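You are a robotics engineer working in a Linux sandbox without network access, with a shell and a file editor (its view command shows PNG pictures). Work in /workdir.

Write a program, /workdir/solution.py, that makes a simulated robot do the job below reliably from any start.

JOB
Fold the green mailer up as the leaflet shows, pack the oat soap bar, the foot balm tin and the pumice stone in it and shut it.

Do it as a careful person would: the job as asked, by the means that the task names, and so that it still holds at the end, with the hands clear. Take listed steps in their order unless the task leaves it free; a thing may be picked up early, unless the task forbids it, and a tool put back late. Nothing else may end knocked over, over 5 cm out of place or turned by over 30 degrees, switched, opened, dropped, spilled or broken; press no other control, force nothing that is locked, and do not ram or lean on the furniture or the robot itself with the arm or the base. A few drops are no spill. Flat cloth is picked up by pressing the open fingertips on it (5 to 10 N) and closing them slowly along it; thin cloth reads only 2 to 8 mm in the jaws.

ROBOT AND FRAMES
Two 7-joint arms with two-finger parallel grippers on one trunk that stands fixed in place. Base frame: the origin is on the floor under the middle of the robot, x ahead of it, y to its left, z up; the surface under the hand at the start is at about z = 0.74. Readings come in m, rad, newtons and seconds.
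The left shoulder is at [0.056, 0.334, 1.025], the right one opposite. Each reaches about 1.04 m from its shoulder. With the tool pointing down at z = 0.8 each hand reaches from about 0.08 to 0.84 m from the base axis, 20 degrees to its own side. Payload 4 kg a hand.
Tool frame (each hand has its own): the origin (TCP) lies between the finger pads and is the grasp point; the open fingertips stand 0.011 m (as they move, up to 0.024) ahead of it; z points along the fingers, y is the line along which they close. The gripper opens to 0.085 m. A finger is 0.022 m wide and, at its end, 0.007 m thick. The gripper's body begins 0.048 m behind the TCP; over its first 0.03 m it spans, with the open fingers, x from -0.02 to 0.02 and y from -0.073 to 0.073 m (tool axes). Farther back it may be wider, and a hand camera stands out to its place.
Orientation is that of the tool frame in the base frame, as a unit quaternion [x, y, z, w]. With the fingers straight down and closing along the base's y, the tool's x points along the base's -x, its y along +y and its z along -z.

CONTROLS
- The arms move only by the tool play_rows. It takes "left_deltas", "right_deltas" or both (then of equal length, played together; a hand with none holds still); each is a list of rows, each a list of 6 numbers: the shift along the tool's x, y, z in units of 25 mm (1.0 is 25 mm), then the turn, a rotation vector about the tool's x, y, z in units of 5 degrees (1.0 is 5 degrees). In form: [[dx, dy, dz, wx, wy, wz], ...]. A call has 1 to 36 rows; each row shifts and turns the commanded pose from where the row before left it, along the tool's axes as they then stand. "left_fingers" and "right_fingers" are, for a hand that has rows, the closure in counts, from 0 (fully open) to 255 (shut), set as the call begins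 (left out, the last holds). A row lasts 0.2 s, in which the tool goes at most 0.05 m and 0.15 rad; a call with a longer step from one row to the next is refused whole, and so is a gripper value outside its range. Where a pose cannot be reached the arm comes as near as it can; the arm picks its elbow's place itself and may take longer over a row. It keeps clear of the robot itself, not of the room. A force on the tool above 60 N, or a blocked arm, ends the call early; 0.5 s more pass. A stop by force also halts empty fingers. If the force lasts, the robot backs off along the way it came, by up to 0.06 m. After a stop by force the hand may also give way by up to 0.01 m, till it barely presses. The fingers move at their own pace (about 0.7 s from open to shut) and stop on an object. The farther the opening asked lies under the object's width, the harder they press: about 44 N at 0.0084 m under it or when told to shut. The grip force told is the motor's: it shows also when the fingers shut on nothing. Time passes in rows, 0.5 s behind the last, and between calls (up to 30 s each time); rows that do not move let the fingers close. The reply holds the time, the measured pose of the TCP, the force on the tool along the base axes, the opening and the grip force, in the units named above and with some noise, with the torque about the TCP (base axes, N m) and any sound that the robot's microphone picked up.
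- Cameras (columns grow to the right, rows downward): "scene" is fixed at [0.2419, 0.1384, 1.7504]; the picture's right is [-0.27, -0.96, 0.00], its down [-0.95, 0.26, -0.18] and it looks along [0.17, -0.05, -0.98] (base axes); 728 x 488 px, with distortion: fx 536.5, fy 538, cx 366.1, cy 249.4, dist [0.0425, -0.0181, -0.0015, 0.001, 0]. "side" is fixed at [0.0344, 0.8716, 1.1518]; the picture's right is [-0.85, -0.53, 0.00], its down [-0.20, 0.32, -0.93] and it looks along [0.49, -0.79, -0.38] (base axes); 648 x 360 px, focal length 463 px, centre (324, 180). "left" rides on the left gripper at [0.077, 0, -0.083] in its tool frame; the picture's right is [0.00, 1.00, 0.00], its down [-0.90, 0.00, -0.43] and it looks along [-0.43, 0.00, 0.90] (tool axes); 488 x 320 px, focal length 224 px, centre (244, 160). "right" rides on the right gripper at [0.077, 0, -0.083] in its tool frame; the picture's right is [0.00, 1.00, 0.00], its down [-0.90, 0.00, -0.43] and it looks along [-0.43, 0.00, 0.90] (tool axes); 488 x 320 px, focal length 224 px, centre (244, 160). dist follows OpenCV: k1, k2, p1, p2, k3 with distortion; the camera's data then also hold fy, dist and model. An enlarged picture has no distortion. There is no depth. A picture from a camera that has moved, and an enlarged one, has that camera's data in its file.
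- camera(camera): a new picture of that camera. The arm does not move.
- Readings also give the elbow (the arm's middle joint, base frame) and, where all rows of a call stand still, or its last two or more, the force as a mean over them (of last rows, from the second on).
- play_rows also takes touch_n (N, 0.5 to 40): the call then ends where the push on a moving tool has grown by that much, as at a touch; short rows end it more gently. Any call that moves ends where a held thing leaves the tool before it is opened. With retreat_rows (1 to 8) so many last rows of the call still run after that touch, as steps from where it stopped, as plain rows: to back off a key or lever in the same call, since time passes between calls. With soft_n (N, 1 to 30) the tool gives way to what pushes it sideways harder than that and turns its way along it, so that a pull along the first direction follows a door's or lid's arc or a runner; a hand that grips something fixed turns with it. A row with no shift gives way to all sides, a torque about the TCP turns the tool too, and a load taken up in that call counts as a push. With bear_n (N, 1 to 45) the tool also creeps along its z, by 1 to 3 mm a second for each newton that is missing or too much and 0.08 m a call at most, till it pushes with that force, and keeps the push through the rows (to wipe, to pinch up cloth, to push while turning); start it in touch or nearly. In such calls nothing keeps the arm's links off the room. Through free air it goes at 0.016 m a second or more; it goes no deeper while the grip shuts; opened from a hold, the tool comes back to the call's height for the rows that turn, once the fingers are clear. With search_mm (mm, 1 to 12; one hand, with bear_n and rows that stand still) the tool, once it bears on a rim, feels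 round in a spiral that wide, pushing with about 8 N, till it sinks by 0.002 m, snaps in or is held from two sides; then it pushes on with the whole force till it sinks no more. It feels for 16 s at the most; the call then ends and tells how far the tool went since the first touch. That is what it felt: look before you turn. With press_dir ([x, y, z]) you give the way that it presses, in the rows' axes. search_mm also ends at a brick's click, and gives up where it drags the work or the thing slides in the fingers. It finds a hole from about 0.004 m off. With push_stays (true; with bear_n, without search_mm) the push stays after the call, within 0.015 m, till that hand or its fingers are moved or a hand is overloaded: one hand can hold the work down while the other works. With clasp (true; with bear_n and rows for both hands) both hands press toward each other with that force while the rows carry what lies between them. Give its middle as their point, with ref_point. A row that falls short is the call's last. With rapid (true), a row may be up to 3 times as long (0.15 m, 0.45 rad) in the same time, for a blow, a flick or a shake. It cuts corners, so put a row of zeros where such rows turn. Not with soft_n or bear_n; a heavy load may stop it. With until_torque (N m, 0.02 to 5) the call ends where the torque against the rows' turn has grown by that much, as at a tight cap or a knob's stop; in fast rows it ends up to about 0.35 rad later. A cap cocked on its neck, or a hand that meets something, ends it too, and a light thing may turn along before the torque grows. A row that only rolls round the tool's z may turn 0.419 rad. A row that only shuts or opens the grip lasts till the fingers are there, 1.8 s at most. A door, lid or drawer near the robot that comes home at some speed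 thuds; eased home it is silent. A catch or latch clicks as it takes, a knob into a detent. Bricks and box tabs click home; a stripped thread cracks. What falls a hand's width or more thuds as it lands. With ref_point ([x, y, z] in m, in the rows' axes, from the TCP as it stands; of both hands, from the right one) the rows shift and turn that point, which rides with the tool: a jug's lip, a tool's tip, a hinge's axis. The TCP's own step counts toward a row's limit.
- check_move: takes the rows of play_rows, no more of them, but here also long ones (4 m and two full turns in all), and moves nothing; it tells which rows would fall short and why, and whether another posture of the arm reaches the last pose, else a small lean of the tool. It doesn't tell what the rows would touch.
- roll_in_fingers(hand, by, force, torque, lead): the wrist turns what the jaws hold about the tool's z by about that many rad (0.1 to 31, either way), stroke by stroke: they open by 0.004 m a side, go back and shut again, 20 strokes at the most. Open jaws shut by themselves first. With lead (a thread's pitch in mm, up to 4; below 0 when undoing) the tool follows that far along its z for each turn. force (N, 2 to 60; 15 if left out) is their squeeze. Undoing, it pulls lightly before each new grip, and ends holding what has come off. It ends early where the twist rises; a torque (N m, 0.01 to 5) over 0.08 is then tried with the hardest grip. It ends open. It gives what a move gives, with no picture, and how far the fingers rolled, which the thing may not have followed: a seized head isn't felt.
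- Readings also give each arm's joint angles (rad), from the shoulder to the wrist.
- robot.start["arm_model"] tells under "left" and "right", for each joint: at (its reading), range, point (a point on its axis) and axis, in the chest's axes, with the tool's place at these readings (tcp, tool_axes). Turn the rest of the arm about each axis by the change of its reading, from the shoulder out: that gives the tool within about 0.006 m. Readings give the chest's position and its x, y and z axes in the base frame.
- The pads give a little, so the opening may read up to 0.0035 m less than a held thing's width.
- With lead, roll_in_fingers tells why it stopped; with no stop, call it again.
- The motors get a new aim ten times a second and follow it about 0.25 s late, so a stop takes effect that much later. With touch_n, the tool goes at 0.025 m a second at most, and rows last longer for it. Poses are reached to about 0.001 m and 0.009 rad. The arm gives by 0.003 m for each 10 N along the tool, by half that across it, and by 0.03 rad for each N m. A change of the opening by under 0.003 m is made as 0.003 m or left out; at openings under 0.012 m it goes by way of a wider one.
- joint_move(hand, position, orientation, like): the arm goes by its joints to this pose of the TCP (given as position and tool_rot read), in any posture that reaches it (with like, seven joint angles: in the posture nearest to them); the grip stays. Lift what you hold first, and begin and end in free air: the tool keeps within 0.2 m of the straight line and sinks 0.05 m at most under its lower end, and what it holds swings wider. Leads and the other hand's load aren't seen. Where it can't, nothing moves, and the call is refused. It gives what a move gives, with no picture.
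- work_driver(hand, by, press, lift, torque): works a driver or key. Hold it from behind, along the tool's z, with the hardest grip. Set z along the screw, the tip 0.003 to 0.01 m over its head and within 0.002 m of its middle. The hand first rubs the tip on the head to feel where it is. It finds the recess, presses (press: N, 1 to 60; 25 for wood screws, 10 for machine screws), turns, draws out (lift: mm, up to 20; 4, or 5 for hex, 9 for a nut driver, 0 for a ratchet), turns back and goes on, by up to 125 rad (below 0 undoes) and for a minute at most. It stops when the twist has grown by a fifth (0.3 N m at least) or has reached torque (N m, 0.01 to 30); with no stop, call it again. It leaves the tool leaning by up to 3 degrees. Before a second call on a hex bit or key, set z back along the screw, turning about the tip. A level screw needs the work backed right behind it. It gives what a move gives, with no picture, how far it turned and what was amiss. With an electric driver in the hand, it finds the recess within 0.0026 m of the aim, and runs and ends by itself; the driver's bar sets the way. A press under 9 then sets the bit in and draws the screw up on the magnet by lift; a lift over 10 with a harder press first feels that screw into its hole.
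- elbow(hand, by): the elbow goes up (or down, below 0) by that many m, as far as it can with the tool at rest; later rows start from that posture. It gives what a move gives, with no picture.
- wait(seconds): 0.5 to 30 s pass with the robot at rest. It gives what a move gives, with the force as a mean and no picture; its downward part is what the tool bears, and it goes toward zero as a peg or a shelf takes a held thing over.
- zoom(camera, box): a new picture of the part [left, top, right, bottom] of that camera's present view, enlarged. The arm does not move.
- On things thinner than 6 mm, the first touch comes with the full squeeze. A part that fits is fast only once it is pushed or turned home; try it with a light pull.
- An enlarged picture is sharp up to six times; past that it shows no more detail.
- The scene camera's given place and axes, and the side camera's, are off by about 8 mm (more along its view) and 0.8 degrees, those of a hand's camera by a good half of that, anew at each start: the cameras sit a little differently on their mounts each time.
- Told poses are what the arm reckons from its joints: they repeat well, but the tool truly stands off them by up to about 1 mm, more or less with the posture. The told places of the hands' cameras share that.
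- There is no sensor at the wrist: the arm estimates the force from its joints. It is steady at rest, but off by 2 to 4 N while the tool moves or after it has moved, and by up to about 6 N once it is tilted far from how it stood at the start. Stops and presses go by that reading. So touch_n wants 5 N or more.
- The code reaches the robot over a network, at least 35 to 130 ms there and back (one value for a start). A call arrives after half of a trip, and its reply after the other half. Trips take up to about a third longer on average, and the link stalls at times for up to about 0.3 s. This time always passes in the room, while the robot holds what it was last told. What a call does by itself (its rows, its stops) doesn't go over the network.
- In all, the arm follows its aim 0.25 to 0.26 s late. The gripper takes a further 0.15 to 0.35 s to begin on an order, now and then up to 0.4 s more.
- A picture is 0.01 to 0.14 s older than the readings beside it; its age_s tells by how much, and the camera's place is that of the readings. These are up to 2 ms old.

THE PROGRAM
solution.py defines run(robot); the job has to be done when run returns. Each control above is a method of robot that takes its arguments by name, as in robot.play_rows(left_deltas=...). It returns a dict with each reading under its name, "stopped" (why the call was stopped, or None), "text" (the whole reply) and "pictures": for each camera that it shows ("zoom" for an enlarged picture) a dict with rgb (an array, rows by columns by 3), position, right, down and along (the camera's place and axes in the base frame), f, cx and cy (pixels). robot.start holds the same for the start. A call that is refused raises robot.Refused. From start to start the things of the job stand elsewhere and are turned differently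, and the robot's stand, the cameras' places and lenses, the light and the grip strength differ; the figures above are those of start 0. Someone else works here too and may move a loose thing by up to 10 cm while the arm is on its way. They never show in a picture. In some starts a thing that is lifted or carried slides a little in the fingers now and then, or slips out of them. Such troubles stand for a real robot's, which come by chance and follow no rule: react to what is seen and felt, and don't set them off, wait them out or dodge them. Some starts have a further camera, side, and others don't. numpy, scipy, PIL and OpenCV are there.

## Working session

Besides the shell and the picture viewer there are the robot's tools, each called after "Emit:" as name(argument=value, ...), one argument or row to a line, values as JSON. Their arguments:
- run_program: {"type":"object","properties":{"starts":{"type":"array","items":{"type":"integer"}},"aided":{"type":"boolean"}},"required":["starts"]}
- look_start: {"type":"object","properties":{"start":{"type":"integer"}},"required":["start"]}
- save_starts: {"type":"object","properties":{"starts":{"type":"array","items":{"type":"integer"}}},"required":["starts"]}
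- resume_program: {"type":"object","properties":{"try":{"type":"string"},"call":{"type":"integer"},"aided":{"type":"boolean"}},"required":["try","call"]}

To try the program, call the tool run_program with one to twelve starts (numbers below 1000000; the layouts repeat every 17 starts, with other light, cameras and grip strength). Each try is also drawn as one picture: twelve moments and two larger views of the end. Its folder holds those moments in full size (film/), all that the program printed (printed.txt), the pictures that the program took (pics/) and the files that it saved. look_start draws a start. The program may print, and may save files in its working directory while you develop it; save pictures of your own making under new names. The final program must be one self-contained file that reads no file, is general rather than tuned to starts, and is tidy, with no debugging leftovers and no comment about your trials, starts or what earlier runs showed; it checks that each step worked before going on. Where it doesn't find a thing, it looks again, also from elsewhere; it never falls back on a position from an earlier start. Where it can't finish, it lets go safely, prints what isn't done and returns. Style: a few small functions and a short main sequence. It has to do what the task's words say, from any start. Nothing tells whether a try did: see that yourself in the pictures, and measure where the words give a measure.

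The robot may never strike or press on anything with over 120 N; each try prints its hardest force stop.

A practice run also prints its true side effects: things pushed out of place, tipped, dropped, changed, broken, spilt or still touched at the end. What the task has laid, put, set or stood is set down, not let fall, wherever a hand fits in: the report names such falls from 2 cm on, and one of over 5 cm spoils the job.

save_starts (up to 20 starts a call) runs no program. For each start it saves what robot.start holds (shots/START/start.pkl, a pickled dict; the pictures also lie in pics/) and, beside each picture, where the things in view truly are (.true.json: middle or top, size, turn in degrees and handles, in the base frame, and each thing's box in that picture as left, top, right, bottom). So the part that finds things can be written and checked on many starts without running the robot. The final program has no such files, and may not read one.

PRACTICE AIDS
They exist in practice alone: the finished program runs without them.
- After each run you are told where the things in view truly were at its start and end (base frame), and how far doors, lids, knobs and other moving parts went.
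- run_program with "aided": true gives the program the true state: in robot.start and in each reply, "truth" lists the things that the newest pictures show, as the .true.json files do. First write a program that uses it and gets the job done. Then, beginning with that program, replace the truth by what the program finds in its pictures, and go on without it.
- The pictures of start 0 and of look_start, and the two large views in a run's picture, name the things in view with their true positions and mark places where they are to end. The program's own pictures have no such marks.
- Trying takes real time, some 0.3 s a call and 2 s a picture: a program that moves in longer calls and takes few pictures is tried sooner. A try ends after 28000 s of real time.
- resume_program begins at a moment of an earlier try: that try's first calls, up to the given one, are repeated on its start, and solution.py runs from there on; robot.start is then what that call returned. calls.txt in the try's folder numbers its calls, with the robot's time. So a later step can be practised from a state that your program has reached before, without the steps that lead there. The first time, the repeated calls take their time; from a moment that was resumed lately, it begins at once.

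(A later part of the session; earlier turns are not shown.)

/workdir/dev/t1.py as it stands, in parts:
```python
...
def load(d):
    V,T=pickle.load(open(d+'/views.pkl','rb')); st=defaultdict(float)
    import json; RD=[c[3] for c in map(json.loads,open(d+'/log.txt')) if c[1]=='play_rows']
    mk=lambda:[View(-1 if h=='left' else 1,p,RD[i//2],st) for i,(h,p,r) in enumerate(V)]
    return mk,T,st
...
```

```bash
cd /workdir && cut -c1-230 runs/031_start0/log.txt
```

```text
== survey
[1] 2s survey:570 |l [430,330,309] F[3,2,0] g85/0 | box 405,232,-72 
[2] 5s survey:571 |r [430,-130,310] F[1,-1,0] g85/0 | box 405,232,-72 
[3] 6s survey:576 |l [440,330,294] F[2,2,-1] g85/0 |r [440,-130,294] F[1,-1,1] g85/0 | box 405,232,-72 
[6] 9s survey:576 |l [440,189,294] F[2,3,0] g85/0 |r [440,-90,294] F[0,-1,0] g85/0 | box 405,232,-72 
[9] 13s survey:581 |l [-111,80,179] F[-1,0,0] g85/0 |r [134,-8,180] F[0,1,0] g85/0 | box 405,232,-72 
[12] 17s survey:581 |l [-101,108,179] F[-1,2,-1] g85/0 |r [143,19,179] F[1,0,1] g85/0 | box 405,232,-72 
== square_up
[15] 21s square_up:628 |l [-125,0,80] F[0,2,-1] g0/35 |r [125,0,81] F[0,1,2] g0/36 | box 405,232,-72 
   LOOK[17] err 0.7,0.4,-0.2 q1.00 0.2s 
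[18] 22s square_up:635 |l [-125,0,12] F[-2,2,-1] g0/36 |r [125,-1,12] F[0,0,1] g0/35 | box 405,232,-72 
[19] 25s square_up:636 |l [-100,42,3] F[-5,-6,18] g0/34 |r [128,-52,3] F[0,6,11] g0/35 | box 408,220,-90 
[20] 26s square_up:628 |l [-125,0,80] F[-2,1,-1] g0/36 |r [126,0,80] F[2,0,1] g0/35 | box 407,219,-91 
   LOOK[22] err 0.4,0.3,0.4 q1.00 0.2s 
== raise_back
[23] 30s raise_back:682 |l [-150,0,200] F[-2,1,-1] g0/35 | box 407,219,-91 
[24] 34s raise_back:682 |r [150,0,200] F[1,2,0] g0/35 | box 407,219,-91 
[25] 38s raise_back:683 |l [-34,253,72] F[0,1,-1] g50/0 |r [20,-42,60] F[1,1,1] g0/35 | box 407,219,-91 
   LOOK[27] err 0.8,0.2,0.5 q1.00 0.2s 
[28] 40s raise_back:685 |l [-34,254,11] F[-1,2,-2] g50/0 |r [20,-42,12] F[0,1,-1] g0/35 | box 407,219,-91 
[29] 41s raise_back:686 |l [-35,254,2] F[-1,2,1] g50/0 |r [19,-41,6] F[3,0,13] g0/35 | box 408,220,-91 
   LOOK[31] err 1.0,-0.3,0.4 q0.99 0.1s 
[32] 46s raise_back:688 |l [-33,233,63] F[-3,1,-4] g50/1 | box 404,221,-90 back=9 lid=8 tuck=2
[33] 54s raise_back:692 |l [-34,57,196] F[-2,1,0] g50/0 | box 404,221,-90 back=76 lid=7 tuck=2
[34] 56s raise_back:692 |l [-34,138,230] F[-2,1,-2] g50/0 | box 404,221,-90 back=54 lid=5 tuck=2
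[35] 58s raise_back:693 |l [-30,150,278] F[-2,2,-2] g50/0 | box 404,221,-90 back=54 lid=5 tuck=2
   LOOK[37] err 0.5,0.1,0.1 q0.99 0.3s back=53/54 lid=6/5 tuck=2/2
[38] 59s raise_back:701 |r [18,-7,7] F[1,-4,15] g0/35 | box 436,225,-88 back=51 tuck=1
   LOOK[40] err 0.5,-0.6,-0.0 q1.00 0.1s back=51/51 lid=4/5 tuck=2/1
== raise_front
[41] 63s raise_front:709 |l [0,25,13] F[-2,2,-2] g0/32 |r [37,-97,12] F[0,1,1] g50/0 | box 436,223,-88 back=51 lid=5
[42] 64s raise_front:712 |l [0,25,8] F[-4,-2,33] g0/31 |r [38,-98,2] F[-1,1,3] g50/0 | box 436,223,-88 back=51 lid=5
   LOOK[44] err 1.1,0.2,-0.1 q1.00 0.2s back=51/51 lid=4/5 tuck=2/1
[45] 69s raise_front:714 |r [36,-86,26] F[2,-7,1] g51/4 | box 440,222,-86 back=51 front=10 lid=5
[46] 75s raise_front:716 |r [36,-93,73] F[-1,0,1] g50/0 | box 442,222,-85 back=51 front=60 lid=5
   LOOK[48] err 0.9,-0.8,-0.6 q0.95 0.2s back=50/51 front=60/60 lid=5/5 tuck=0/1
== fold_right_ears
[49] 79s fold_ears:730 |l [-65,4,13] F[-1,3,-1] g0/32 |r [149,-102,40] F[0,1,1] g0/33 | box 438,223,-85 back=51 front=60
[50] 80s fold_ears:731 |l [-65,4,7] F[-3,-2,31] g0/34 | box 439,223,-85 back=51 front=60
   LOOK[52] err 0.7,-0.6,-0.3 q0.98 0.2s back=51/51 front=60/60 lid=5/5 tuck=0/1
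[53] 81s fold_ears:735 |r [115,-101,15] F[-2,1,2] g0/33 | box 439,223,-85 back=51 front=60
[54] 86s fold_ears:736 |r [57,-43,23] F[1,0,2] g0/33 | box 439,223,-85 back=51 front=54 Rfe=157
[55] 89s fold_ears:738 |r [129,0,71] F[0,0,1] g0/33 | box 439,223,-85 back=51 front=54 Rfe=83
   LOOK[57] err 0.7,-0.5,-0.3 q0.89 0.3s Rfe=84/83 back=50/51 front=54/54 lid=8/5 tuck=0/1
[58] 92s fold_ears:735 |r [115,100,16] F[-1,2,2] g0/32 | box 439,223,-85 back=51 front=54
[59] 96s fold_ears:736 |r [57,47,20] F[2,1,1] g0/33 | box 439,223,-86 back=47 front=54 Rbe=160 Rfe=83
[60] 100s fold_ears:738 |r [129,0,71] F[0,0,1] g0/33 | box 439,223,-86 back=47 front=54 Rbe=82 Rfe=83
   LOOK[62] err 0.4,-0.5,0.5 q0.93 0.4s Rbe=81/82 Rfe=84/83 back=48/47 front=54/54 lid=11/5 tuck=0/1
== fold_left_ears
[63] 103s fold_ears:730 |l [-150,-102,41] F[-1,2,-1] g0/31 |r [48,-7,12] F[0,0,1] g0/33 | box 437,226,-85 back=47 front=54 Rbe=82 Rfe=83
[64] 104s fold_ears:731 |r [46,-7,5] F[5,-1,18] g0/32 | box 437,228,-85 back=47 front=54 Rbe=82 Rfe=83
   LOOK[66] err 0.4,0.6,-0.4 q0.97 0.2s Rbe=81/82 Rfe=84/83 back=45/47 front=53/54 lid=11/5 tuck=0/1
[67] 106s fold_ears:735 |l [-116,-101,17] F[0,2,-2] g0/32 | box 437,228,-85 back=47 front=54 Rbe=82 Rfe=83
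[68] 110s fold_ears:736 |l [-57,-43,24] F[-2,2,0] g0/32 | box 439,228,-87 back=47 front=52 Lfe=159 Rbe=82 Rfe=83
[69] 113s fold_ears:738 |l [-130,0,72] F[-1,2,-3] g0/32 | box 439,228,-87 back=47 front=52 Lfe=82 Rbe=82 Rfe=83
   LOOK[71] err 0.8,0.5,0.6 q0.98 0.4s Lfe=81/82 Rbe=83/82 Rfe=84/83 back=45/47 front=52/52 lid=10/5 tuck=0/1
[72] 115s fold_ears:735 |l [-116,100,17] F[-2,3,-1] g0/31 | box 439,228,-87 back=47 front=52 Lbe=1 Rbe=82 Rfe=83
[73] 120s fold_ears:736 |l [-56,47,21] F[-2,2,-2] g0/32 | box 439,228,-86 back=46 front=52 Lbe=160 Lfe=81 lid=5 Rbe=82 Rfe=83
[74] 123s fold_ears:738 |l [-130,0,73] F[-1,2,0] g0/31 | box 439,228,-86 back=46 front=52 Lbe=82 Lfe=81 Rbe=82 Rfe=83
   LOOK[76] err 0.7,0.3,-0.2 q0.99 0.4s Lbe=82/82 Lfe=80/81 Rbe=83/82 Rfe=84/83 back=45/46 front=52/52 lid=12/5 tuck=0/1
== stand_walls
[77] 129s stand_walls:762 |l [-92,12,81] F[-1,3,-2] g85/0 |r [119,-69,110] F[1,0,0] g0/34 | box 438,226,-86 back=46 front=52 Lbe=82 Lfe=81 lid=4 Rfe=83
   LOOK[79] err -0.0,-0.4,-0.5 q0.88 0.3s Lbe=80/82 Lfe=81/81 Rbe=83/82 Rfe=83/83 back=45/46 front=52/52 lid=9/4 tuck=0/1
[80] 132s stand_walls:765 |l [-91,-5,60] F[-1,2,4] g86/2 | box 438,226,-86 back=61 front=55 Lbe=82 Lfe=81 lid=4 Rfe=83
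[81] 133s stand_walls:767 |l [-90,1,58] F[0,1,4] g62/1 | box 438,226,-86 back=61 front=73 Lbe=82 Lfe=83 lid=4 Rfe=83
[82] 135s stand_walls:767 |l [-89,6,54] F[-2,1,3] g44/0 | box 438,226,-86 back=66 front=82 Lbe=83 Lfe=84 lid=4 Rfe=83
[83] 136s stand_walls:767 |l [-88,5,48] F[-2,2,4] g25/0 | box 438,226,-86 back=78 front=86 Lbe=84 Lfe=86 lid=4 Rfe=83
[84] 138s stand_walls:767 |l [-87,7,44] F[-4,2,6] g13/0 | box 438,226,-86 back=86 front=88 Lbe=86 Lfe=87 lid=4 Rfe=83
   LOOK[86] err 0.1,-0.4,-0.5 q0.97 0.4s Lbe=86/86 Lfe=84/87 Rbe=86/82 Rfe=86/83 back=85/86 front=89/88 lid=7/4 tuck=0/1
[87] 140s stand_walls:771 |r [87,-17,55] F[-1,0,1] g28/0 | box 438,226,-86 front=88 Lbe=86 Lfe=88 Rbe=82 Rfe=83
[88] 142s stand_walls:772 |r [87,11,14] F[0,1,0] g28/0 | box 438,226,-86 Lbe=86 Lfe=88 Rbe=82 Rfe=83
[89] 144s stand_walls:773 |r [84,11,14] F[1,1,0] g3/38 | box 438,226,-86 front=88 Lbe=86 Lfe=88 Rbe=90 Rfe=90
== roll_left_wall
[90] 148s lift_side:780 |l [-193,-9,13] F[-2,3,-3] g50/0 | box 438,227,-87 back=86 front=88 Rbe=90 Rfe=90
   LOOK[92] err 0.7,-0.2,0.3 q1.00 0.2s Lbe=86/86 Lfe=84/88 Rbe=86/90 Rfe=86/90 back=85/86 front=89/88 lid=6/4 tuck=0/1
[93] 149s lift_side:782 |l [-193,-10,2] F[-1,3,-1] g50/0 | box 438,227,-87 back=86 front=88 Rbe=90 Rfe=90
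[94] 154s lift_side:783 |l [-176,-8,41] F[-2,3,-3] g50/1 | box 436,224,-85 back=86 front=88 Li=8 Lo=8 Lt=9 Rbe=91 Rfe=92
[95] 157s lift_side:785 |l [-214,-10,100] F[-1,1,-2] g50/0 | box 438,227,-86 back=86 front=88 Li=1 Lt=1 lid=4 Rbe=90 Rfe=90
   LOOK[97] err 0.0,-0.3,-0.5 q0.99 0.4s Lbe=87/86 Lfe=84/88 Li=-1/1 Lo=16/8 Lt=5/1 Rbe=91/90 Rfe=86/90 back=87/86 front=90/88 lid=3/4 tuck=0/1
[98] 159s roll_side:799 |l [-223,-5,24] F[1,3,-1] g0/36 | box 438,227,-86 back=86 front=88 Li=1 Lo=18 Lt=1 Rbe=90 Rfe=90
[99] 162s roll_side:800 |l [-123,-6,80] F[-3,3,-3] g0/36 | box 437,226,-86 front=88 Lbe=86 Lfe=87 Li=5 Lo=69 Lt=6 Rbe=90 Rfe=90
[100] 164s roll_side:801 |l [-120,-5,82] F[-1,2,-2] g48/0 | box 438,226,-86 front=88 Lbe=89 Lfe=89 Li=5 Lo=85 Lt=5 Rbe=90 Rfe=90
[101] 167s roll_side:802 |l [-69,-6,39] F[-1,3,1] g49/1 | box 437,226,-86 front=88 Lbe=90 Lfe=90 Li=23 Lo=90 Lt=98 Rbe=90 Rfe=90
[102] 168s roll_side:805 |l [-73,-6,33] F[0,4,1] g36/1 | box 437,227,-86 front=88 Lbe=90 Lfe=90 Li=37 Lo=90 Lt=99 Rbe=90 Rfe=90
[103] 169s roll_side:805 |l [-78,-6,29] F[2,2,0] g24/1 | box 438,226,-86 front=88 Lbe=90 Lfe=90 Li=56 Lo=90 Lt=98 Rbe=90 Rfe=90
[104] 170s roll_side:805 |l [-82,-6,28] F[1,3,2] g20/16 | box 438,227,-87 front=88 Lbe=89 Lfe=89 Li=74 Lo=89 Lt=90 Rbe=89 Rfe=89
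[105] 172s roll_side:805 |l [-84,-6,28] F[0,3,2] g14/19 | box 438,227,-87 front=88 Lbe=89 Lfe=89 Li=97 Lo=89 Lt=75 Rbe=90 Rfe=90
[106] 173s roll_side:805 |l [-84,-6,28] F[-2,2,3] g13/21 | box 438,227,-87 front=88 Lbe=89 Lfe=90 Li=101 Lo=90 Lt=72 Rbe=90 Rfe=90
[107] 174s roll_side:807 |l [-85,-6,28] F[-2,0,15] g13/19 | box 438,227,-87 front=88 Lbe=90 Lfe=90 Li=102 Lo=90 Lt=72 Rbe=90 Rfe=90
FAILED in roll_left_wall at call 107: the tabs of the left wall do not click
```

```bash
cd /workdir && ls runs | tr '\n' ' '; grep -l click runs/0[12]*/printed.txt; cat dev/s3.py; f=$(grep -l click runs/0[12]*/printed.txt | tail -1); cut -c1-250 $f | head -40
```

```text
002_start3 003_start3 004_start0 005_start0 006_start0 007_start0 008_start0 009_start0 010_start0 011_start0 012_start0 013_start0 014_start0 015_start0 015_start14 016_start0 017_start0 018_start0 019_start0 020_start0 021_start0 022_start0 023_start0 024_start0 025_start0 026_start0 027_start0 028_start0 029_start0 030_start1 030_start10 030_start12 030_start13 030_start2 030_start3 030_start4 030_start5 030_start9 031_start0 031_start1 031_start12 031_start3 031_start9 runs/024_start0/printed.txt
runs/025_start0/printed.txt
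def vpress(b):
    def V(y,z,front,gap,x=-88,out=14): return b.W((x,y,z),ori(180,front,-out),(0,0,tiplen(gap)))
    b.hint('LfE LbE')
    b.play(left=b.sweep(L,V(12,110,-7,85,-105),V(12,80,-7,85,-92)),right=b.sweep(R_,b.up(R_,(15,-5,75)),b.W((125,-45,110),ori(20,20,20)),b.W((120,-70,110),ori(90,30,10))),lg=85,rg=0); b.frame(); b.show('hover',L,R_)
    b.go(L,[V(12,63.5,-7,85,-92),V(-5,62,-7,85,-91),V(-5,57,0,85,-91)],step=6,ang=4); b.show('front on',L)
    b.hint('LfE LbE',fW=80,bW=70)
    b.go(L,[V(0,54,4,62,-90)],62,still=1)
    b.go(L,[V(6,50,9,44,-89)],44,still=1)
    b.hint('LfE LbE',fW=90,bW=88,LfE=88,LbE=88,RfE=83,RbE=83)
    b.go(L,[V(6,45,13,26,-88)],26,still=1)
    b.go(L,[V(7,39.5,15,14,-87)],14,still=1); b.frame(); b.show('V',L,R_)
def pinch_ears(b):
    def P(x,back,gap): return b.W((x,11,14),ori(90,35),(0,0,tiplen(gap)+back))
    b.go(R_,b.sweep(R_,P(88,75,28),P(88,50,28)),28); b.go(R_,[P(88,0,28)],step=12); b.show('astride',R_); b.look(c=(60,0,50),half=130)
    b.hint('RfE RbE',RfE=90,RbE=90)
    b.go(R_,[P(85,0,3)],0,still=3); b.show('pinched',R_,L)
def side_scoop(b,s,first):
    h=hand(s); n='LR'[s>0]; G=50; rs=-s; C=pad(G,9*rs)
    S=Side(b,h,90*s,88.3,s,0)
    b.go(h,b.sweep(h,*first,S(130,70,4,C),S(130,10,4,C)),G); b.frame(); b.show('free',hand(-s))
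    b.go(h,[S(130,-1.5,4,C,0,-2*rs)],step=5); b.show('down',h)
    b.hint(f'{n}oW {n}Wt {n}iW '+b.keep)
    E,way=scoop(b,S,120.2,6,rs,40)
    b.go(h,way+[E(11,6,18,24,0),E(15,6,34)],step=5,ang=6); b.show('rolled',h,hand(-s))
    b.go(h,[E(23,8,40),E(33,10,40),E(44,10,40,16),E(54,10,38,15,0)],step=20); b.show('54',h,hand(-s)); b.look(c=(s*60,0,50))
    b.go(h,[E(44,10,40,15,0),E(33,10,40,15,0),E(24,6,40,15,0),E(20,-25,40,15,0),E(30,-50,40,15,0)],step=20); b.show('off',h)
def roll(b,s):
    h=hand(s); n='LR'[s>0]; S=Side(b,h,90*s,88.3,s,-5*s); G=48; ro=-15*s
    def Q(u,z,lean,g): return S(u,z,lean,(0,g/2,tiplen(g)),ro)
    b.go(h,b.sweep(h,Q(150,60,48,0),Q(135,22,48,0)),0); b.show('outside',h)
    b.go(h,[Q(100,20,48,0)]+[Q(86*cosd(a),86*sind(a),48-(a-20)/3.5,0) for a in(20,32,44,56,66)],step=15); b.show('66',h,hand(-s))
    b.go(h,[Q(11,92,30,G)],G,still=1); b.show('up',h); b.look(c=(60*s,0,50),half=130)
    b.go(h,[Q(-10,96,27,G),Q(-31,85,20,G),Q(-42,65,10,G)],step=10); b.show('90',h,hand(-s)); b.look(c=(60*s,0,50),half=130)
    b.go(h,[Q(-44,49,4,G),Q(-43,36,0,G)],step=8); b.show('130',h); b.look(c=(60*s,0,50),half=130)
    for g,z in((36,30),(24,26),(15,25),(10,25)):
        b.go(h,[Q(2.5-g-(g==10),z,0,g)],g,still=1); b.show(f'g{g}',h)
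    b.go(h,[Q(-7.5,25,0,8)],8,still=2); b.show('pinch',h,hand(-s))
    b.go(h,[Q(-7.5,20,0,8)],step=2.5); b.show('down',h,hand(-s)); b.look(c=(60*s,0,50),half=130)
[1] 160s deeper |l tip[-84.6  -3.8  20.9] F[0. 2. 9.] g10/7 | ![0. 0. 1.] -88 LWt=81 LbE=90 LfE=90 LiW=100 Llidwing=-1 LoW=90 RbE=89 RfE=89
[2] 161s let go |l tip[-84.8  -3.6  19.9] F[0. 3. 8.] g10/7 |r tip[87.6 13.3 14.2] F[-0.  1.  1.] g24/0 | ![0. 0. 1.] -88 LWt=81 LbE=90 LfE=90 LiW=100 Llidwing=-1 LoW=90 RbE=85 RfE=79
[4] 167s free |l tip[-84.5  -3.5  19.4] F[0. 3. 7.] g10/6 | ![0. 0. 1.] -88 LWt=81 LbE=90 LfE=90 LiW=100 Llidwing=-1 LoW=90 bW=90 fW=90
[5] 168s down |r tip[195.4  -7.4   1.6] F[0. 1. 2.] g50/0 | ![0. 0. 1.] -88 LWt=81 LbE=90 LfE=90 LiW=100 Llidwing=-1 LoW=90 bW=90 fW=90
[6] 172s rolled |r tip[177.9  -5.5  39.6] F[3. 2. 2.] g50/1 |l tip[-87.1  -4.2  18.1] F[-4.  2.  5.] g10/7 | ![-2. -1.  1.] -89 LWt=81 LbE=90 LfE=90 LiW=100 Llidwing=-1 LoW=90 RWt=8 RfE=79 RiW=7 RoW=8 fW=90
[7] 174s 54 |r tip[132.9  -5.5 101.6] F[ 2.  1. -0.] g50/0 |l tip[-85.5  -3.9  18. ] F[-2.  2.  5.] g10/7 | ![0. 0. 3.] -88 tilt1 LWt=81 LbE=90 LfE=90 LiW=100 Llidwing=-1 LoW=90 RWt=8 RiW=7 RoW=45 fW=88
[10] 176s off |r tip[216.9  -5.6  99. ] F[-0.  1.  2.] g50/0 | ![0. 0. 1.] -88 LWt=81 LbE=90 LfE=90 LiW=100 Llidwing=-1 LoW=90 RWt=1 RiW=1 bW=90 fW=88 lid=2
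[11] 178s outside |r tip[224.8  -2.5  22.2] F[-1.  1.  3.] g0/33 | ![0. 0. 1.] -88 LWt=81 LbE=90 LfE=90 LiW=100 Llidwing=-1 LoW=90 RWt=1 RiW=1 bW=90 fW=88 lid=2
[12] 181s 66 |r tip[124.8  -2.   78.7] F[2. 0. 1.] g0/33 |l tip[-85.3  -4.   17.7] F[-3.  2.  4.] g10/6 | ![0. 0. 3.] -88 tilt1 LWt=81 LbE=90 LfE=90 LiW=100 LoW=90 RWt=6 RbE=88 RfE=87 RiW=5 RoW=66
[13] 182s up |r tip[122.5  -1.7  79.5] F[3. 1. 0.] g48/0 | ![0. 0. 3.] -88 tilt1 LWt=81 LbE=90 LfE=90 LiW=100 LoW=90 RWt=6 RbE=89 RfE=89 RiW=5 RoW=83
[15] 185s 90 |r tip[71.1 -3.1 61.2] F[3. 2. 3.] g50/0 |l tip[-85.6  -4.1  17.5] F[-3.  2.  2.] g10/6 | ![0. 0. 1.] -88 LWt=81 LbE=90 LfE=90 LiW=100 LoW=90 RWt=74 RbE=90 RfE=90 RiW=12 RoW=90
[17] 186s 130 |r tip[71.1 -3.2 37.2] F[2. 1. 4.] g49/0 | ![0. 0. 1.] -88 LWt=81 LbE=90 LfE=90 LiW=100 LoW=90 RWt=99 RbE=90 RfE=90 RiW=26 RoW=90
[19] 188s g36 |r tip[74.7 -3.3 29.6] F[-1.  0.  2.] g36/1 | ![ 2. -0.  1.] -88 LWt=81 LbE=90 LfE=90 LiW=99 LoW=90 RWt=99 RbE=90 RfE=90 RiW=41 RoW=90 fW=88
[20] 189s g24 |r tip[80.3 -2.6 25.6] F[-1.  0.  0.] g24/1 | ![ 2. -0.  2.] -88 LWt=81 LbE=90 LfE=90 LiW=99 LoW=90 RWt=99 RbE=90 RfE=90 RiW=58 RoW=90
[21] 191s g15 |r tip[84.3 -2.4 25.7] F[-1. -0.  2.] g18/11 | ![3. 1. 1.] -88 LWt=81 LbE=90 LfE=90 LiW=99 LoW=90 RWt=84 RbE=89 RfE=89 RiW=83 RoW=89
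[22] 192s g10 |r tip[87.3 -2.1 26.2] F[ 0. -0.  4.] g10/5 | ![2. 1. 1.] -88 LWt=81 LbE=90 LfE=90 LiW=99 LoW=90 RWt=70 RbE=90 RfE=90 RiW=108 RoW=90
[23] 193s pinch |r tip[87.3 -2.5 25.8] F[ 0. -0.  4.] g10/6 |l tip[-83.4  -4.2  17. ] F[1. 1. 2.] g10/6 | ![ 2. -0.  1.] -88 LWt=81 LbE=90 LfE=90 LiW=99 LoW=90 RWt=76 RbE=90 RfE=90 RiW=105 RoW=90
   >24 heard: click, click
[24] 194s down |r tip[87.  -2.3 24.7] F[ 2. -1.  9.] g10/6 |l tip[-83.5  -4.2  17. ] F[2. 2. 2.] g10/6 | ![2. 1. 1.] -88 LWt=81 LbE=90 LfE=90 LiW=99 LoW=90 RWt=80 RbE=90 RfE=90 RiW=100 RoW=90
[26] 195s deeper |r tip[86.9 -1.8 22. ] F[2. 0. 8.] g10/6 | ![2. 1. 1.] -88 LWt=81 LbE=90 LfE=90 LiW=99 LoW=90 RWt=80 RbE=90 RfE=90 RiW=100 RoW=90
[28] 198s clear |l tip[-85.7 -24.5  92. ] F[-3.  4. -2.] g22/0 |r tip[ 85.4 -22.5  92.4] F[ 0. -0. -1.] g22/0 | ![0. 0. 1.] -88 LWt=81 LfE=90 LiW=98 Llidwing=-1 LoW=90 RWt=81 RbE=90 RfE=90 RiW=99 RoW=90
```

```bash
cd /workdir && cat > dev/drift.py <<'EOF'
import sys,pickle,glob,numpy as np
from scipy.spatial.transform import Rotation as Rot
np.set_printoptions(precision=1,suppress=True,linewidth=200)
d=pickle.load(open(glob.glob(f'/workdir/runs/{sys.argv[1]}')[0]+'/dump.pkl','rb')); G={}
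for h in sys.argv[2:]:
  o=[]
  for n,name,k,r,_ in d['calls']:
    if name=='joint_move' and k['hand']==h: G[h]=[np.array(k['position'])*1000,Rot.from_quat(k['orientation'])]
    elif h+'_deltas' in k and h in G:
        for x in k[h+'_deltas']: x=np.array(x); G[h][0]=G[h][0]+G[h][1].apply(x[:3]*25); G[h][1]=G[h][1]*Rot.from_rotvec(np.radians(x[3:]*5))
    else: continue
    o.append(f"{n}:{np.array(r[h+'_position'])*1000-G[h][0]}{np.degrees((Rot.from_quat(r[h+'_tool_rot'])*G[h][1].inv()).as_rotvec())}")
  print(h,' '.join(o[::2]))
EOF
python3 dev/drift.py 031_start0 left right; ls runs/031_start0 runs/031_start0/film; tail -12 runs/031_start0/calls.txt | cut -c1-200
```

```text
left 1:[0.3 0.  0.4][-0.2  0.1 -0.2] 6:[-0.2 -0.7  0.1][0.3 0.2 0.3] 12:[-0.5 -0.2  0.2][ 0.1 -0.  -0. ] 18:[-0.3 -0.5  0.1][ 0.1  0.1 -0.2] 20:[-0.2 -0.4  0.1][ 0.2 -0.1 -0.1] 25:[-0.1  0.4  0.7][0.1 0.1 0.2] 29:[ 0.3 -0.3  1.5][ 0.1 -0.1  0.1] 33:[-0.4 -0.5  0.3][0.2 0.3 0.1] 35:[ 0.3 -0.1  0.3][ 0.4 -0.1  0.1] 42:[-0.2  0.3 13.5][-0.4 -0.2 -0.1] 50:[-0.8  0.2 13.1][ 0.1 -0.2 -0.4] 67:[-0.7 -0.1  1.3][ 0.   0.3 -0.2] 69:[-0.  -0.1  1.7][ 0.1 -0.   0.1] 73:[ 0.2 -0.6  2.4][ 0.1 -0.2 -0.1] 77:[-0.5  0.1  1.4][0.3 0.1 0.1] 81:[ 0.8 -0.   4. ][-0.2 -0.1  0. ] 83:[-0.9  0.3  3.4][-0.2 -0.4  0.3] 90:[-0.2 -0.5  1.6][-0.1  0.   0.2] 94:[-0.2  0.5  1.9][0.1 0.1 0.1] 98:[-0.  -0.2  1.7][-0.3 -0.3 -0.2] 100:[-0.2  0.2  1.5][ 0.1 -0.1  0.1] 102:[-0.7 -0.1  2.8][-0.1 -0.3  0. ] 104:[-0.4 -0.7  2.5][-0.6  0.   0.1] 106:[-0.5 -0.2  3. ][-0.5 -0.1  0.4]
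right 2:[-0.4  0.   0.6][ 0.1 -0.2  0. ] 6:[ 0.2  0.3 -0.4][-0.   0.2 -0. ] 12:[-0.6  0.3  0.2][ 0.2  0.  -0.2] 18:[-0.6 -0.1  0.4][ 0.1 -0.1  0.2] 20:[-0.2 -0.7  0.5][-0.  -0.1  0. ] 25:[-0.4 -0.   0.1][-0.  -0.1  0.2] 29:[0.3 0.5 9.2][ 0.2 -0.8  0.1] 41:[-0.4 -0.4  0.1][ 0.  -0.3  0. ] 45:[-7.1 -0.7 -2.7][-0.1  0.8  0.3] 49:[-0.4  0.6 -0.2][ 0.3 -0.   0.1] 54:[ 0.5 -0.3  0.6][-0.1  0.1 -0. ] 58:[-0.1  0.6 -0.1][-0.1 -0.2  0.1] 60:[-0.1  0.6  0.5][ 0.2 -0.2 -0.1] 64:[ 1.3  1.7 11.1][ 0.3 -0.2  0.2] 87:[0.3 1.  0.2][-0.2 -0.1  0. ] 89:[0.4 0.6 0. ][-0.   0.1 -0.1]
runs/031_start0:
calls.txt
dump.pkl
film
film.png
log.txt
pics
printed.txt
solution.py

runs/031_start0/film:
00_0s.png
01_13s.png
02_34s.png
03_46s.png
04_59s.png
05_75s.png
06_92s.png
07_106s.png
08_120s.png
09_136s.png
10_162s.png
11_174s.png
96 157.0 s camera
97 157.2 s camera
98 158.8 s play_rows
99 162.1 s play_rows
100 163.6 s play_rows
101 166.8 s play_rows
102 167.9 s play_rows
103 168.9 s play_rows
104 170.4 s play_rows
105 172.0 s play_rows
106 173.2 s play_rows
107 174.3 s play_rows
```

View /workdir/runs/031_start0/film.png

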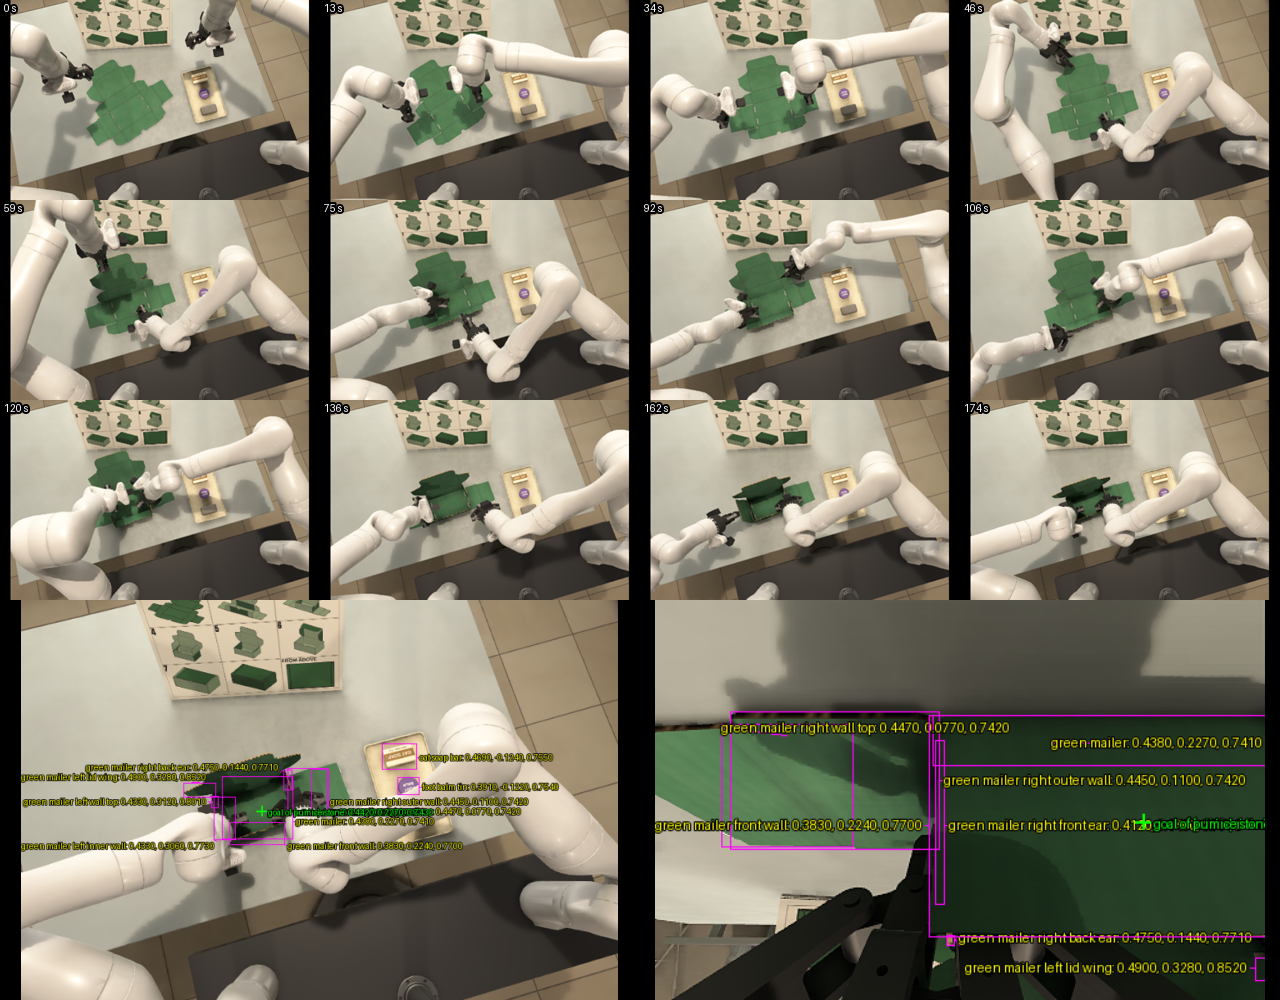

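```bash
cd /workdir && for r in 022 023 024; do echo == $r; grep -h -E "\] [0-9]+s (130|g36|g24|g15|g10|pinch|down|deeper|90|up) \|l|heard" runs/${r}_start0/printed.txt | cut -c1-220 | head -14; done; python3 - <<'EOF'
import pickle
d=pickle.load(open('/workdir/runs/031_start0/dump.pkl','rb'))
for n,name,k,r,T in d['calls'][-4:]:
    print(n,[(t['name'][13:],t['now'],t['centre']) for t in T if 'left' in t['name'] and 'wing' not in t['name'] or 'wall' in t['name'] and 'right' not in t['name']])
EOF
```

```text
== 022
[7] 58s down |l tip[-34.9 253.5   1.7] F[-2.  0.  0.] g50/0 |r tip[ 19.2 -42.    6.4] F[ 3. -2. 15.] g0/35 | ![-15.  68.   2.] -135 Llidwing=-1
== 023
[4] 49s down |l tip[-3.3 26.9  7.2] F[-4. -2. 35.] g0/36 |r tip[ 35.8 -94.3   1.6] F[0. 1. 3.] g50/0 | ![0. 0. 1.] -89 bW=52 lid=3
[30] 112s down |l tip[-193.1  -17.3    1.7] F[-2.  2.  3.] g50/1 | ![0. 0. 1.] -88 LfE=83 RbE=84 RfE=79 bW=46 fW=55
== 024
[13] 132s down |l tip[-194.8   -8.1    1.8] F[0. 1. 3.] g50/0 | ![0. 0. 2.] -88 RbE=90 RfE=90 bW=91 fW=91
[20] 146s up |l tip[-122.    -3.8   80. ] F[-1.  3. -1.] g48/0 | ![0. 0. 2.] -88 LWt=27 LbE=88 LfE=88 LiW=5 Llidwing=-1 LoW=74 RbE=90 RfE=90
[22] 149s 90 |l tip[-71.8  -4.4  60.8] F[-2.  5.  2.] g48/0 |r tip[85.7 14.  15. ] F[2. 1. 5.] g3/39 | ![ 1. -0.  2.] -88 LWt=78 LbE=90 LfE=90 LiW=11 Llidwing=-1 LoW=90 RbE=90 RfE=90
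[24] 150s 130 |l tip[-70.   -3.6  37.2] F[-1.  2.  2.] g48/0 | ![0. 0. 2.] -88 LWt=99 LbE=90 LfE=90 LiW=26 Llidwing=-1 LoW=90 RbE=90 RfE=90 fW=90
[26] 152s g36 |l tip[-73.5  -4.4  30.1] F[1. 3. 0.] g36/1 | ![-2.  0.  2.] -88 LWt=99 LbE=90 LfE=90 LiW=39 Llidwing=-1 LoW=90 RbE=89 RfE=89 fW=90
[27] 153s g24 |l tip[-79.8  -4.1  25.5] F[ 2.  3. -0.] g24/1 | ![-2.  0.  2.] -89 LWt=99 LbE=90 LfE=90 LiW=58 Llidwing=-1 LoW=90 RbE=89 RfE=89 fW=90
[28] 155s g15 |l tip[-83.7  -4.3  25.3] F[2. 3. 1.] g19/15 | ![-3.  0.  1.] -89 LWt=88 LbE=89 LfE=89 LiW=77 Llidwing=-1 LoW=89 RbE=89 RfE=89 fW=90
[29] 156s g10 |l tip[-86.7  -4.   25.3] F[1. 2. 1.] g11/2 | ![-2.  0.  1.] -89 LWt=70 LbE=90 LfE=90 LiW=107 Llidwing=-1 LoW=90 RbE=89 RfE=89
[30] 158s pinch |l tip[-86.8  -4.1  25.1] F[1. 2. 1.] g10/6 |r tip[83.9 13.1 14.8] F[-2.  1.  4.] g3/38 | ![-2.  0.  2.] -88 LWt=72 LbE=90 LfE=90 LiW=108 Llidwing=-1 LoW=90 RbE=89 RfE=89
   >31 heard: click, click
[31] 159s down |l tip[-86.6  -4.   23.3] F[0. 1. 8.] g10/7 |r tip[84.1 13.2 14.8] F[-2.  1.  3.] g3/38 | ![-2.  0.  1.] -88 LWt=81 LbE=90 LfE=90 LiW=100 Llidwing=-1 LoW=90 RbE=89 RfE=89
104 [('left wall top', 90.1, [0.433, 0.313, 0.799]), ('left inner wall', 73.6, [0.433, 0.301, 0.772]), ('left outer wall', 88.9, [0.433, 0.316, 0.771]), ('left front ear', 89.4, [0.401, 0.311, 0.77]), ('left back ear', 89.3, [0.465, 0.314, 0.771]), ('front wall', 88.0, [0.383, 0.224, 0.77])]
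105 [('left wall top', 74.9, [0.433, 0.313, 0.8]), ('left inner wall', 96.7, [0.433, 0.305, 0.773]), ('left outer wall', 89.2, [0.432, 0.316, 0.771]), ('left front ear', 89.4, [0.401, 0.31, 0.77]), ('left back ear', 89.4, [0.465, 0.314, 0.771]), ('front wall', 88.0, [0.383, 0.224, 0.77])]
106 [('left wall top', 72.3, [0.433, 0.312, 0.801]), ('left inner wall', 101.0, [0.433, 0.306, 0.773]), ('left outer wall', 89.5, [0.433, 0.315, 0.771]), ('left front ear', 89.5, [0.401, 0.31, 0.77]), ('left back ear', 89.4, [0.465, 0.314, 0.771]), ('front wall', 88.0, [0.383, 0.224, 0.77])]
107 [('left wall top', 71.5, [0.433, 0.312, 0.801]), ('left inner wall', 102.4, [0.433, 0.306, 0.773]), ('left outer wall', 89.8, [0.433, 0.315, 0.771]), ('left front ear', 89.5, [0.402, 0.31, 0.77]), ('left back ear', 89.5, [0.465, 0.314, 0.771]), ('front wall', 88.0, [0.383, 0.224, 0.77])]
```

```bash
cd /workdir && s(){ echo "#### $1"; sed -n "/== $2/,\$p" runs/031_start$1/log.txt | cut -c1-200 | head -${3:-40}; }; s 1 raise_back; s 12 raise_back; s 9 stand_walls; s 3 roll_left 12
```

```text
#### 1
== raise_back
[34] 41s raise_back:682 |l [-150,0,199] F[1,0,0] g0/19 | box 400,320,-92 
[35] 46s raise_back:682 |r [150,1,199] F[1,1,0] g0/19 | box 400,320,-92 
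[36] 49s raise_back:683 |l [-35,253,72] F[-1,0,0] g50/0 |r [19,-43,60] F[2,2,1] g0/20 | box 400,320,-92 
   LOOK[38] err 0.9,-1.7,0.0 q0.99 0.2s 
[39] 51s raise_back:685 |l [-34,254,11] F[0,0,-1] g50/0 |r [20,-42,12] F[1,2,2] g0/19 | box 400,320,-92 
[40] 52s raise_back:686 |l [-34,254,2] F[1,0,2] g50/0 |r [19,-42,5] F[4,1,12] g0/19 | box 400,321,-92 
   LOOK[42] err 1.0,-1.0,0.0 q0.82 0.2s 
[43] 57s raise_back:688 |l [-32,234,64] F[-1,0,-2] g51/1 | box 396,322,-92 back=8 lid=8 tuck=2
[44] 65s raise_back:692 |l [-34,57,196] F[-1,-1,-2] g50/0 | box 396,322,-91 back=78 front=1 lid=5 tuck=2
[45] 67s raise_back:692 |l [-34,138,230] F[1,-2,-2] g50/0 | box 396,322,-91 back=55 front=1 lid=3 tuck=2
[46] 68s raise_back:693 |l [-30,149,279] F[-1,0,0] g50/0 | box 396,322,-91 back=55 front=1 tuck=2
   LOOK[48] err 0.2,-1.5,-0.6 q0.99 0.3s back=54/55 lid=3/3 tuck=2/2
[49] 70s raise_back:701 |r [17,4,5] F[2,-3,10] g0/20 | box 439,325,-90 back=52 front=1 tuck=1
   LOOK[51] err 0.6,-1.6,0.0 q1.00 0.2s back=51/52 lid=2/3 tuck=2/1
== raise_front
[52] 75s raise_front:709 |l [-1,24,13] F[0,-1,0] g0/19 |r [37,-98,13] F[0,0,1] g50/0 | box 439,323,-90 back=52 front=1 lid=2
[53] 76s raise_front:712 |l [-1,25,7] F[-2,-5,31] g0/19 |r [38,-99,1] F[0,0,1] g50/0 | box 439,322,-90 back=52 front=1 lid=2
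   LOOK[55] err 1.7,-0.5,0.1 q0.95 0.1s back=50/52 lid=2/2 tuck=2/1
[56] 81s raise_front:714 |r [35,-87,28] F[2,-5,1] g52/3 | box 443,322,-88 back=52 front=7 lid=2
[57] 87s raise_front:716 |r [37,-93,73] F[0,1,0] g50/0 | box 443,322,-88 back=52 lid=2
   LOOK[59] err 1.0,-1.6,0.5 q1.00 0.2s back=50/52 front=0/0 lid=4/2 tuck=-0/1
[60] 90s raise_front:720 |r [37,-98,12] F[1,0,1] g50/0 | box 443,322,-88 back=52 lid=2
[61] 91s raise_front:712 |l [-4,24,7] F[-8,-7,31] g0/19 |r [38,-98,1] F[1,1,2] g50/0 | box 443,322,-88 back=52 lid=2
   LOOK[63] err 2.1,0.1,0.2 q0.93 0.2s back=50/52 front=-1/0 lid=4/2 tuck=-0/1
[64] 96s raise_front:714 |r [36,-79,30] F[2,2,2] g50/0 | box 446,322,-87 back=51 lid=2
[65] 102s raise_front:716 |r [37,-93,73] F[1,2,1] g50/0 | box 446,322,-87 back=51 lid=2
   LOOK[67] err 1.3,-1.4,-0.1 q1.00 0.4s back=50/51 front=-0/0 lid=4/2 tuck=-1/1
[68] 105s raise_front:720 |r [37,-98,12] F[1,0,1] g50/0 | box 446,322,-87 back=51 lid=2
[69] 106s raise_front:712 |l [-4,23,7] F[-10,-9,31] g0/19 |r [38,-99,1] F[1,0,1] g50/0 | box 446,322,-87 back=51 lid=2
   LOOK[71] err 1.9,0.3,-0.4 q0.95 0.1s back=50/51 front=-0/0 lid=4/2 tuck=-1/1
[72] 113s raise_front:714 |r [36,-79,29] F[2,3,2] g50/0 | box 447,322,-87 back=51 lid=2
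[73] 121s raise_front:716 |r [37,-94,73] F[1,2,1] g50/0 | box 447,322,-87 back=51 lid=2
   LOOK[75] err 1.5,-1.7,-0.0 q1.00 0.4s back=50/51 front=-0/0 lid=4/2 tuck=-1/1
[76] 124s raise_front:720 |r [38,-96,72] F[1,-1,1] g50/0 | box 447,322,-87 back=51 lid=2
    > right hand out of reach, approached as far as the arm can: row 6 (row 6: joint 7 at its end (1 is at the shoulder); short by 0.002 m and 0.052 rad)
[77] 125s raise_front:720 |r [39,-96,58] F[0,0,1] g50/0 | box 447,322,-87 back=51 lid=2
    > right hand out of reach, approached as far as the arm can: row 1 (row 1: joint 7 at its end (1 is at the shoulder); short by 0.016 m and 0.017 rad)
[78] 126s raise_front:720 |r [39,-95,48] F[-1,0,1] g50/0 | box 447,322,-87 back=51 lid=2
    > right hand out of reach, approached as far as the arm can: row 1 (row 1: joint 7 at its end (1 is at the shoulder); short by 0.014 m and 0.017 rad)
#### 12
== raise_back
[41] 49s raise_back:682 |l [-150,0,200] F[0,2,0] g0/19 | box 406,219,-90 
[42] 53s raise_back:682 |r [150,1,201] F[-1,1,0] g0/19 | box 406,219,-90 
[43] 56s raise_back:683 |l [-34,253,71] F[-1,-3,0] g50/0 |r [20,-42,60] F[0,0,0] g0/19 | box 406,219,-90 
   LOOK[45] err 1.2,-1.0,-0.5 q0.97 0.1s 
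[46] 57s raise_back:685 |l [-34,253,12] F[0,0,1] g50/0 |r [20,-42,12] F[0,-1,0] g0/19 | box 406,219,-90 
[47] 58s raise_back:686 |l [-35,254,2] F[0,0,4] g50/0 |r [19,-41,7] F[2,-2,16] g0/20 | box 406,220,-91 
   LOOK[49] err 1.0,-0.5,0.5 q0.89 0.2s 
[50] 63s raise_back:688 |l [-34,234,63] F[-3,3,-1] g51/2 | box 403,221,-90 back=8 lid=8 tuck=2
[51] 71s raise_back:692 |l [-34,57,195] F[0,0,2] g50/0 | box 403,221,-90 back=78 front=1 lid=5 tuck=2
[52] 73s raise_back:692 |l [-34,139,230] F[-1,-1,0] g50/0 | box 403,221,-90 back=55 front=1 lid=3 tuck=2
[53] 74s raise_back:693 |l [-30,149,278] F[-2,1,1] g50/0 | box 403,221,-90 back=55 front=1 tuck=2
   LOOK[55] err 0.8,-0.8,0.2 q1.00 0.3s back=54/55 lid=3/3 tuck=2/2
[56] 76s raise_back:701 |r [18,-5,7] F[0,-7,14] g0/19 | box 437,225,-88 back=51 front=1 tuck=1
   LOOK[58] err 1.1,-1.4,-0.2 q0.97 0.2s back=50/51 lid=3/3 tuck=2/1
== raise_front
[59] 79s raise_front:709 |l [0,25,13] F[-3,0,3] g0/18 |r [37,-97,13] F[0,0,2] g50/0 | box 438,222,-88 back=51 front=1 lid=2
[60] 80s raise_front:712 |l [0,25,7] F[-5,-4,37] g0/17 |r [38,-97,2] F[-1,2,4] g50/1 | box 438,222,-88 back=51 front=1 lid=2
   LOOK[62] err 1.2,-1.2,0.3 q1.00 0.1s back=50/51 lid=3/2 tuck=2/1
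[63] 85s raise_front:714 |r [36,-85,27] F[1,-8,-1] g52/4 | box 443,222,-85 back=51 front=5 lid=2
[64] 90s raise_front:716 |r [37,-93,73] F[-1,1,0] g50/0 | box 444,222,-85 back=51 lid=2
   LOOK[66] err 1.3,-1.5,0.4 q0.99 0.3s back=48/51 front=-1/0 lid=8/2 tuck=2/1
[67] 93s raise_front:720 |r [37,-98,12] F[-1,1,2] g50/0 | box 444,222,-85 back=51 lid=2
[68] 94s raise_front:712 |l [-3,23,7] F[-11,-5,38] g0/17 |r [38,-98,2] F[1,1,4] g50/1 | box 444,222,-85 back=51 lid=2
   LOOK[70] err 1.4,-1.2,0.4 q1.00 0.2s back=49/51 front=-0/0 lid=8/2 tuck=2/1
[71] 98s raise_front:714 |r [36,-79,29] F[0,0,-1] g50/0 | box 447,221,-84 back=51 lid=2
[72] 104s raise_front:716 |r [37,-93,72] F[-1,0,0] g50/0 | box 447,221,-84 back=51 lid=2
   LOOK[74] err 0.9,-1.2,-0.1 q0.99 0.4s back=48/51 front=-1/0 lid=7/2 tuck=-1/1
[75] 107s raise_front:720 |r [37,-98,11] F[-2,0,1] g50/0 | box 447,221,-84 back=51 lid=2
[76] 108s raise_front:712 |l [-3,23,7] F[-11,-7,37] g0/17 |r [38,-97,2] F[-1,0,4] g50/0 | box 447,221,-84 back=51 lid=2
   LOOK[78] err 0.9,-0.9,-0.1 q1.00 0.2s back=50/51 front=-0/0 lid=7/2 tuck=-1/1
[79] 113s raise_front:714 |r [36,-79,29] F[0,0,-1] g50/0 | box 452,220,-83 back=51 lid=2
[80] 118s raise_front:716 |r [37,-93,73] F[0,-1,-1] g50/0 | box 452,220,-83 back=51 lid=2
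   LOOK[82] err 0.5,-0.8,-0.2 q1.00 0.4s back=48/51 front=-1/0 lid=7/2 tuck=-4/1
[83] 120s raise_front:720 |r [37,-97,12] F[0,1,0] g50/0 | box 452,220,-83 back=51 lid=2
FAILED in raise_front at call 83: the front wall does not rise
#### 9
== stand_walls
[85] 149s stand_walls:762 |l [-93,11,81] F[1,0,0] g85/0 |r [120,-69,111] F[0,-1,-1] g0/28 | box 440,264,-84 back=44 front=52 Lbe=80 Lfe=82 lid=10 Rfe=80
   LOOK[87] err -1.0,-1.4,-0.9 q0.83 0.2s Lbe=78/80 Lfe=82/82 Rbe=83/84 Rfe=79/80 back=43/44 front=54/52 lid=13/10 tuck=3/1
[88] 152s stand_walls:765 |l [-93,-5,61] F[-1,1,5] g86/1 | box 440,264,-84 back=59 front=52 Lbe=80 Lfe=82 lid=10 Rfe=80
[89] 153s stand_walls:767 |l [-91,0,58] F[1,-1,6] g63/1 | box 440,264,-84 back=59 front=70 Lbe=80 Lfe=84 lid=10 Rfe=80
[90] 155s stand_walls:767 |l [-90,7,54] F[0,0,7] g42/1 | box 440,264,-84 back=66 front=83 Lbe=82 Lfe=87 lid=10 Rfe=80
[91] 156s stand_walls:767 |l [-88,5,48] F[1,-1,6] g24/0 | box 440,264,-84 back=76 front=88 Lbe=83 Lfe=88 lid=10 Rfe=80
[92] 157s stand_walls:767 |l [-87,7,43] F[-1,0,6] g13/0 | box 440,264,-84 back=86 front=92 Lbe=84 Lfe=90 lid=10 Rfe=80
   LOOK[94] err -0.6,-2.1,-0.6 q0.94 0.4s Lbe=83/84 Lfe=85/90 Rbe=87/84 Rfe=86/80 back=83/86 front=94/92 lid=15/10 tuck=4/1
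[95] 159s stand_walls:771 |r [109,-53,99] F[0,-1,-1] g28/0 | box 440,264,-84 back=86 front=92 Lbe=84 Lfe=90 lid=10 Rfe=80
    > right hand out of reach, approached as far as the arm can: row 1 (row 1: the arm would meet the robot's body; short by 0.009 m and 0.035 rad)
[96] 160s stand_walls:771 |r [108,-52,98] F[-1,-1,0] g28/0 | box 440,264,-84 back=86 front=92 Lbe=84 Lfe=90 lid=10 Rfe=80
    > right hand out of reach, approached as far as the arm can: row 1 (row 1: the arm would meet the robot's body; short by 0.029 m and 0.07 rad)
[97] 161s stand_walls:771 |r [108,-52,98] F[-1,-1,0] g28/0 | box 440,264,-84 back=86 front=92 Lbe=84 Lfe=90 lid=10 Rfe=80
    > right hand out of reach, approached as far as the arm can: row 1 (row 1: the arm would meet the robot's body; short by 0.03 m and 0.07 rad)
FAILED in stand_walls at call 97: a pose is out of reach
#### 3
== roll_left_wall
[106] 158s lift_side:780 |l [-194,-9,13] F[-1,-1,-1] g50/0 | box 515,224,-83 back=89 front=92 Rbe=90 Rfe=90
   LOOK[108] err -0.9,0.0,-0.6 q0.99 0.2s Lbe=86/86 Lfe=80/87 Rbe=87/90 Rfe=86/90 back=87/89 front=94/92 lid=8/6 tuck=2/1
[109] 159s lift_side:782 |l [-194,-10,2] F[0,-1,2] g50/0 | box 515,224,-83 back=89 front=92 Rbe=90 Rfe=90
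[110] 164s lift_side:783 |l [-177,-7,41] F[-5,-1,1] g51/2 | box 516,220,-82 back=89 front=92 Li=9 Lo=5 Lt=10 Rbe=92 Rfe=92
[111] 167s lift_side:785 |l [-216,-9,99] F[-2,1,0] g50/0 | box 515,224,-83 back=88 front=90 Li=2 Lt=11 lid=6 Rbe=90 Rfe=90
   LOOK[113] err 1.5,-0.2,-0.1 q0.97 0.4s Lbe=87/86 Lfe=80/87 Li=3/2 Lo=10/5 Lt=9/11 Rbe=91/90 Rfe=86/90 back=87/88 front=92/90 lid=7/6 tuck=3/1
[114] 169s lift_side:780 |l [-194,-9,13] F[-2,-1,0] g50/0 | box 515,225,-83 back=88 front=91 Li=1 Lo=6 Lt=10 Rbe=90 Rfe=90
   LOOK[116] err 0.5,-0.3,-0.2 q0.94 0.2s Lbe=87/86 Lfe=80/87 Li=2/1 Lo=6/6 Lt=9/10 Rbe=91/90 Rfe=86/90 back=87/88 front=93/91 lid=7/6 tuck=3/1
[117] 171s lift_side:782 |l [-194,-9,2] F[0,0,2] g50/0 | box 515,225,-83 back=88 front=91 Li=-1 Lt=4 Rbe=90 Rfe=90
[118] 175s lift_side:783 |l [-176,-6,42] F[-3,1,-1] g50/0 | box 514,222,-82 back=88 front=91 Li=3 Lo=9 Lt=13 Rbe=91 Rfe=92
[119] 178s lift_side:785 |l [-216,-8,99] F[0,-1,-1] g50/0 | box 515,225,-83 back=88 front=90 Li=2 Lt=11 lid=6 Rbe=90 Rfe=90
```

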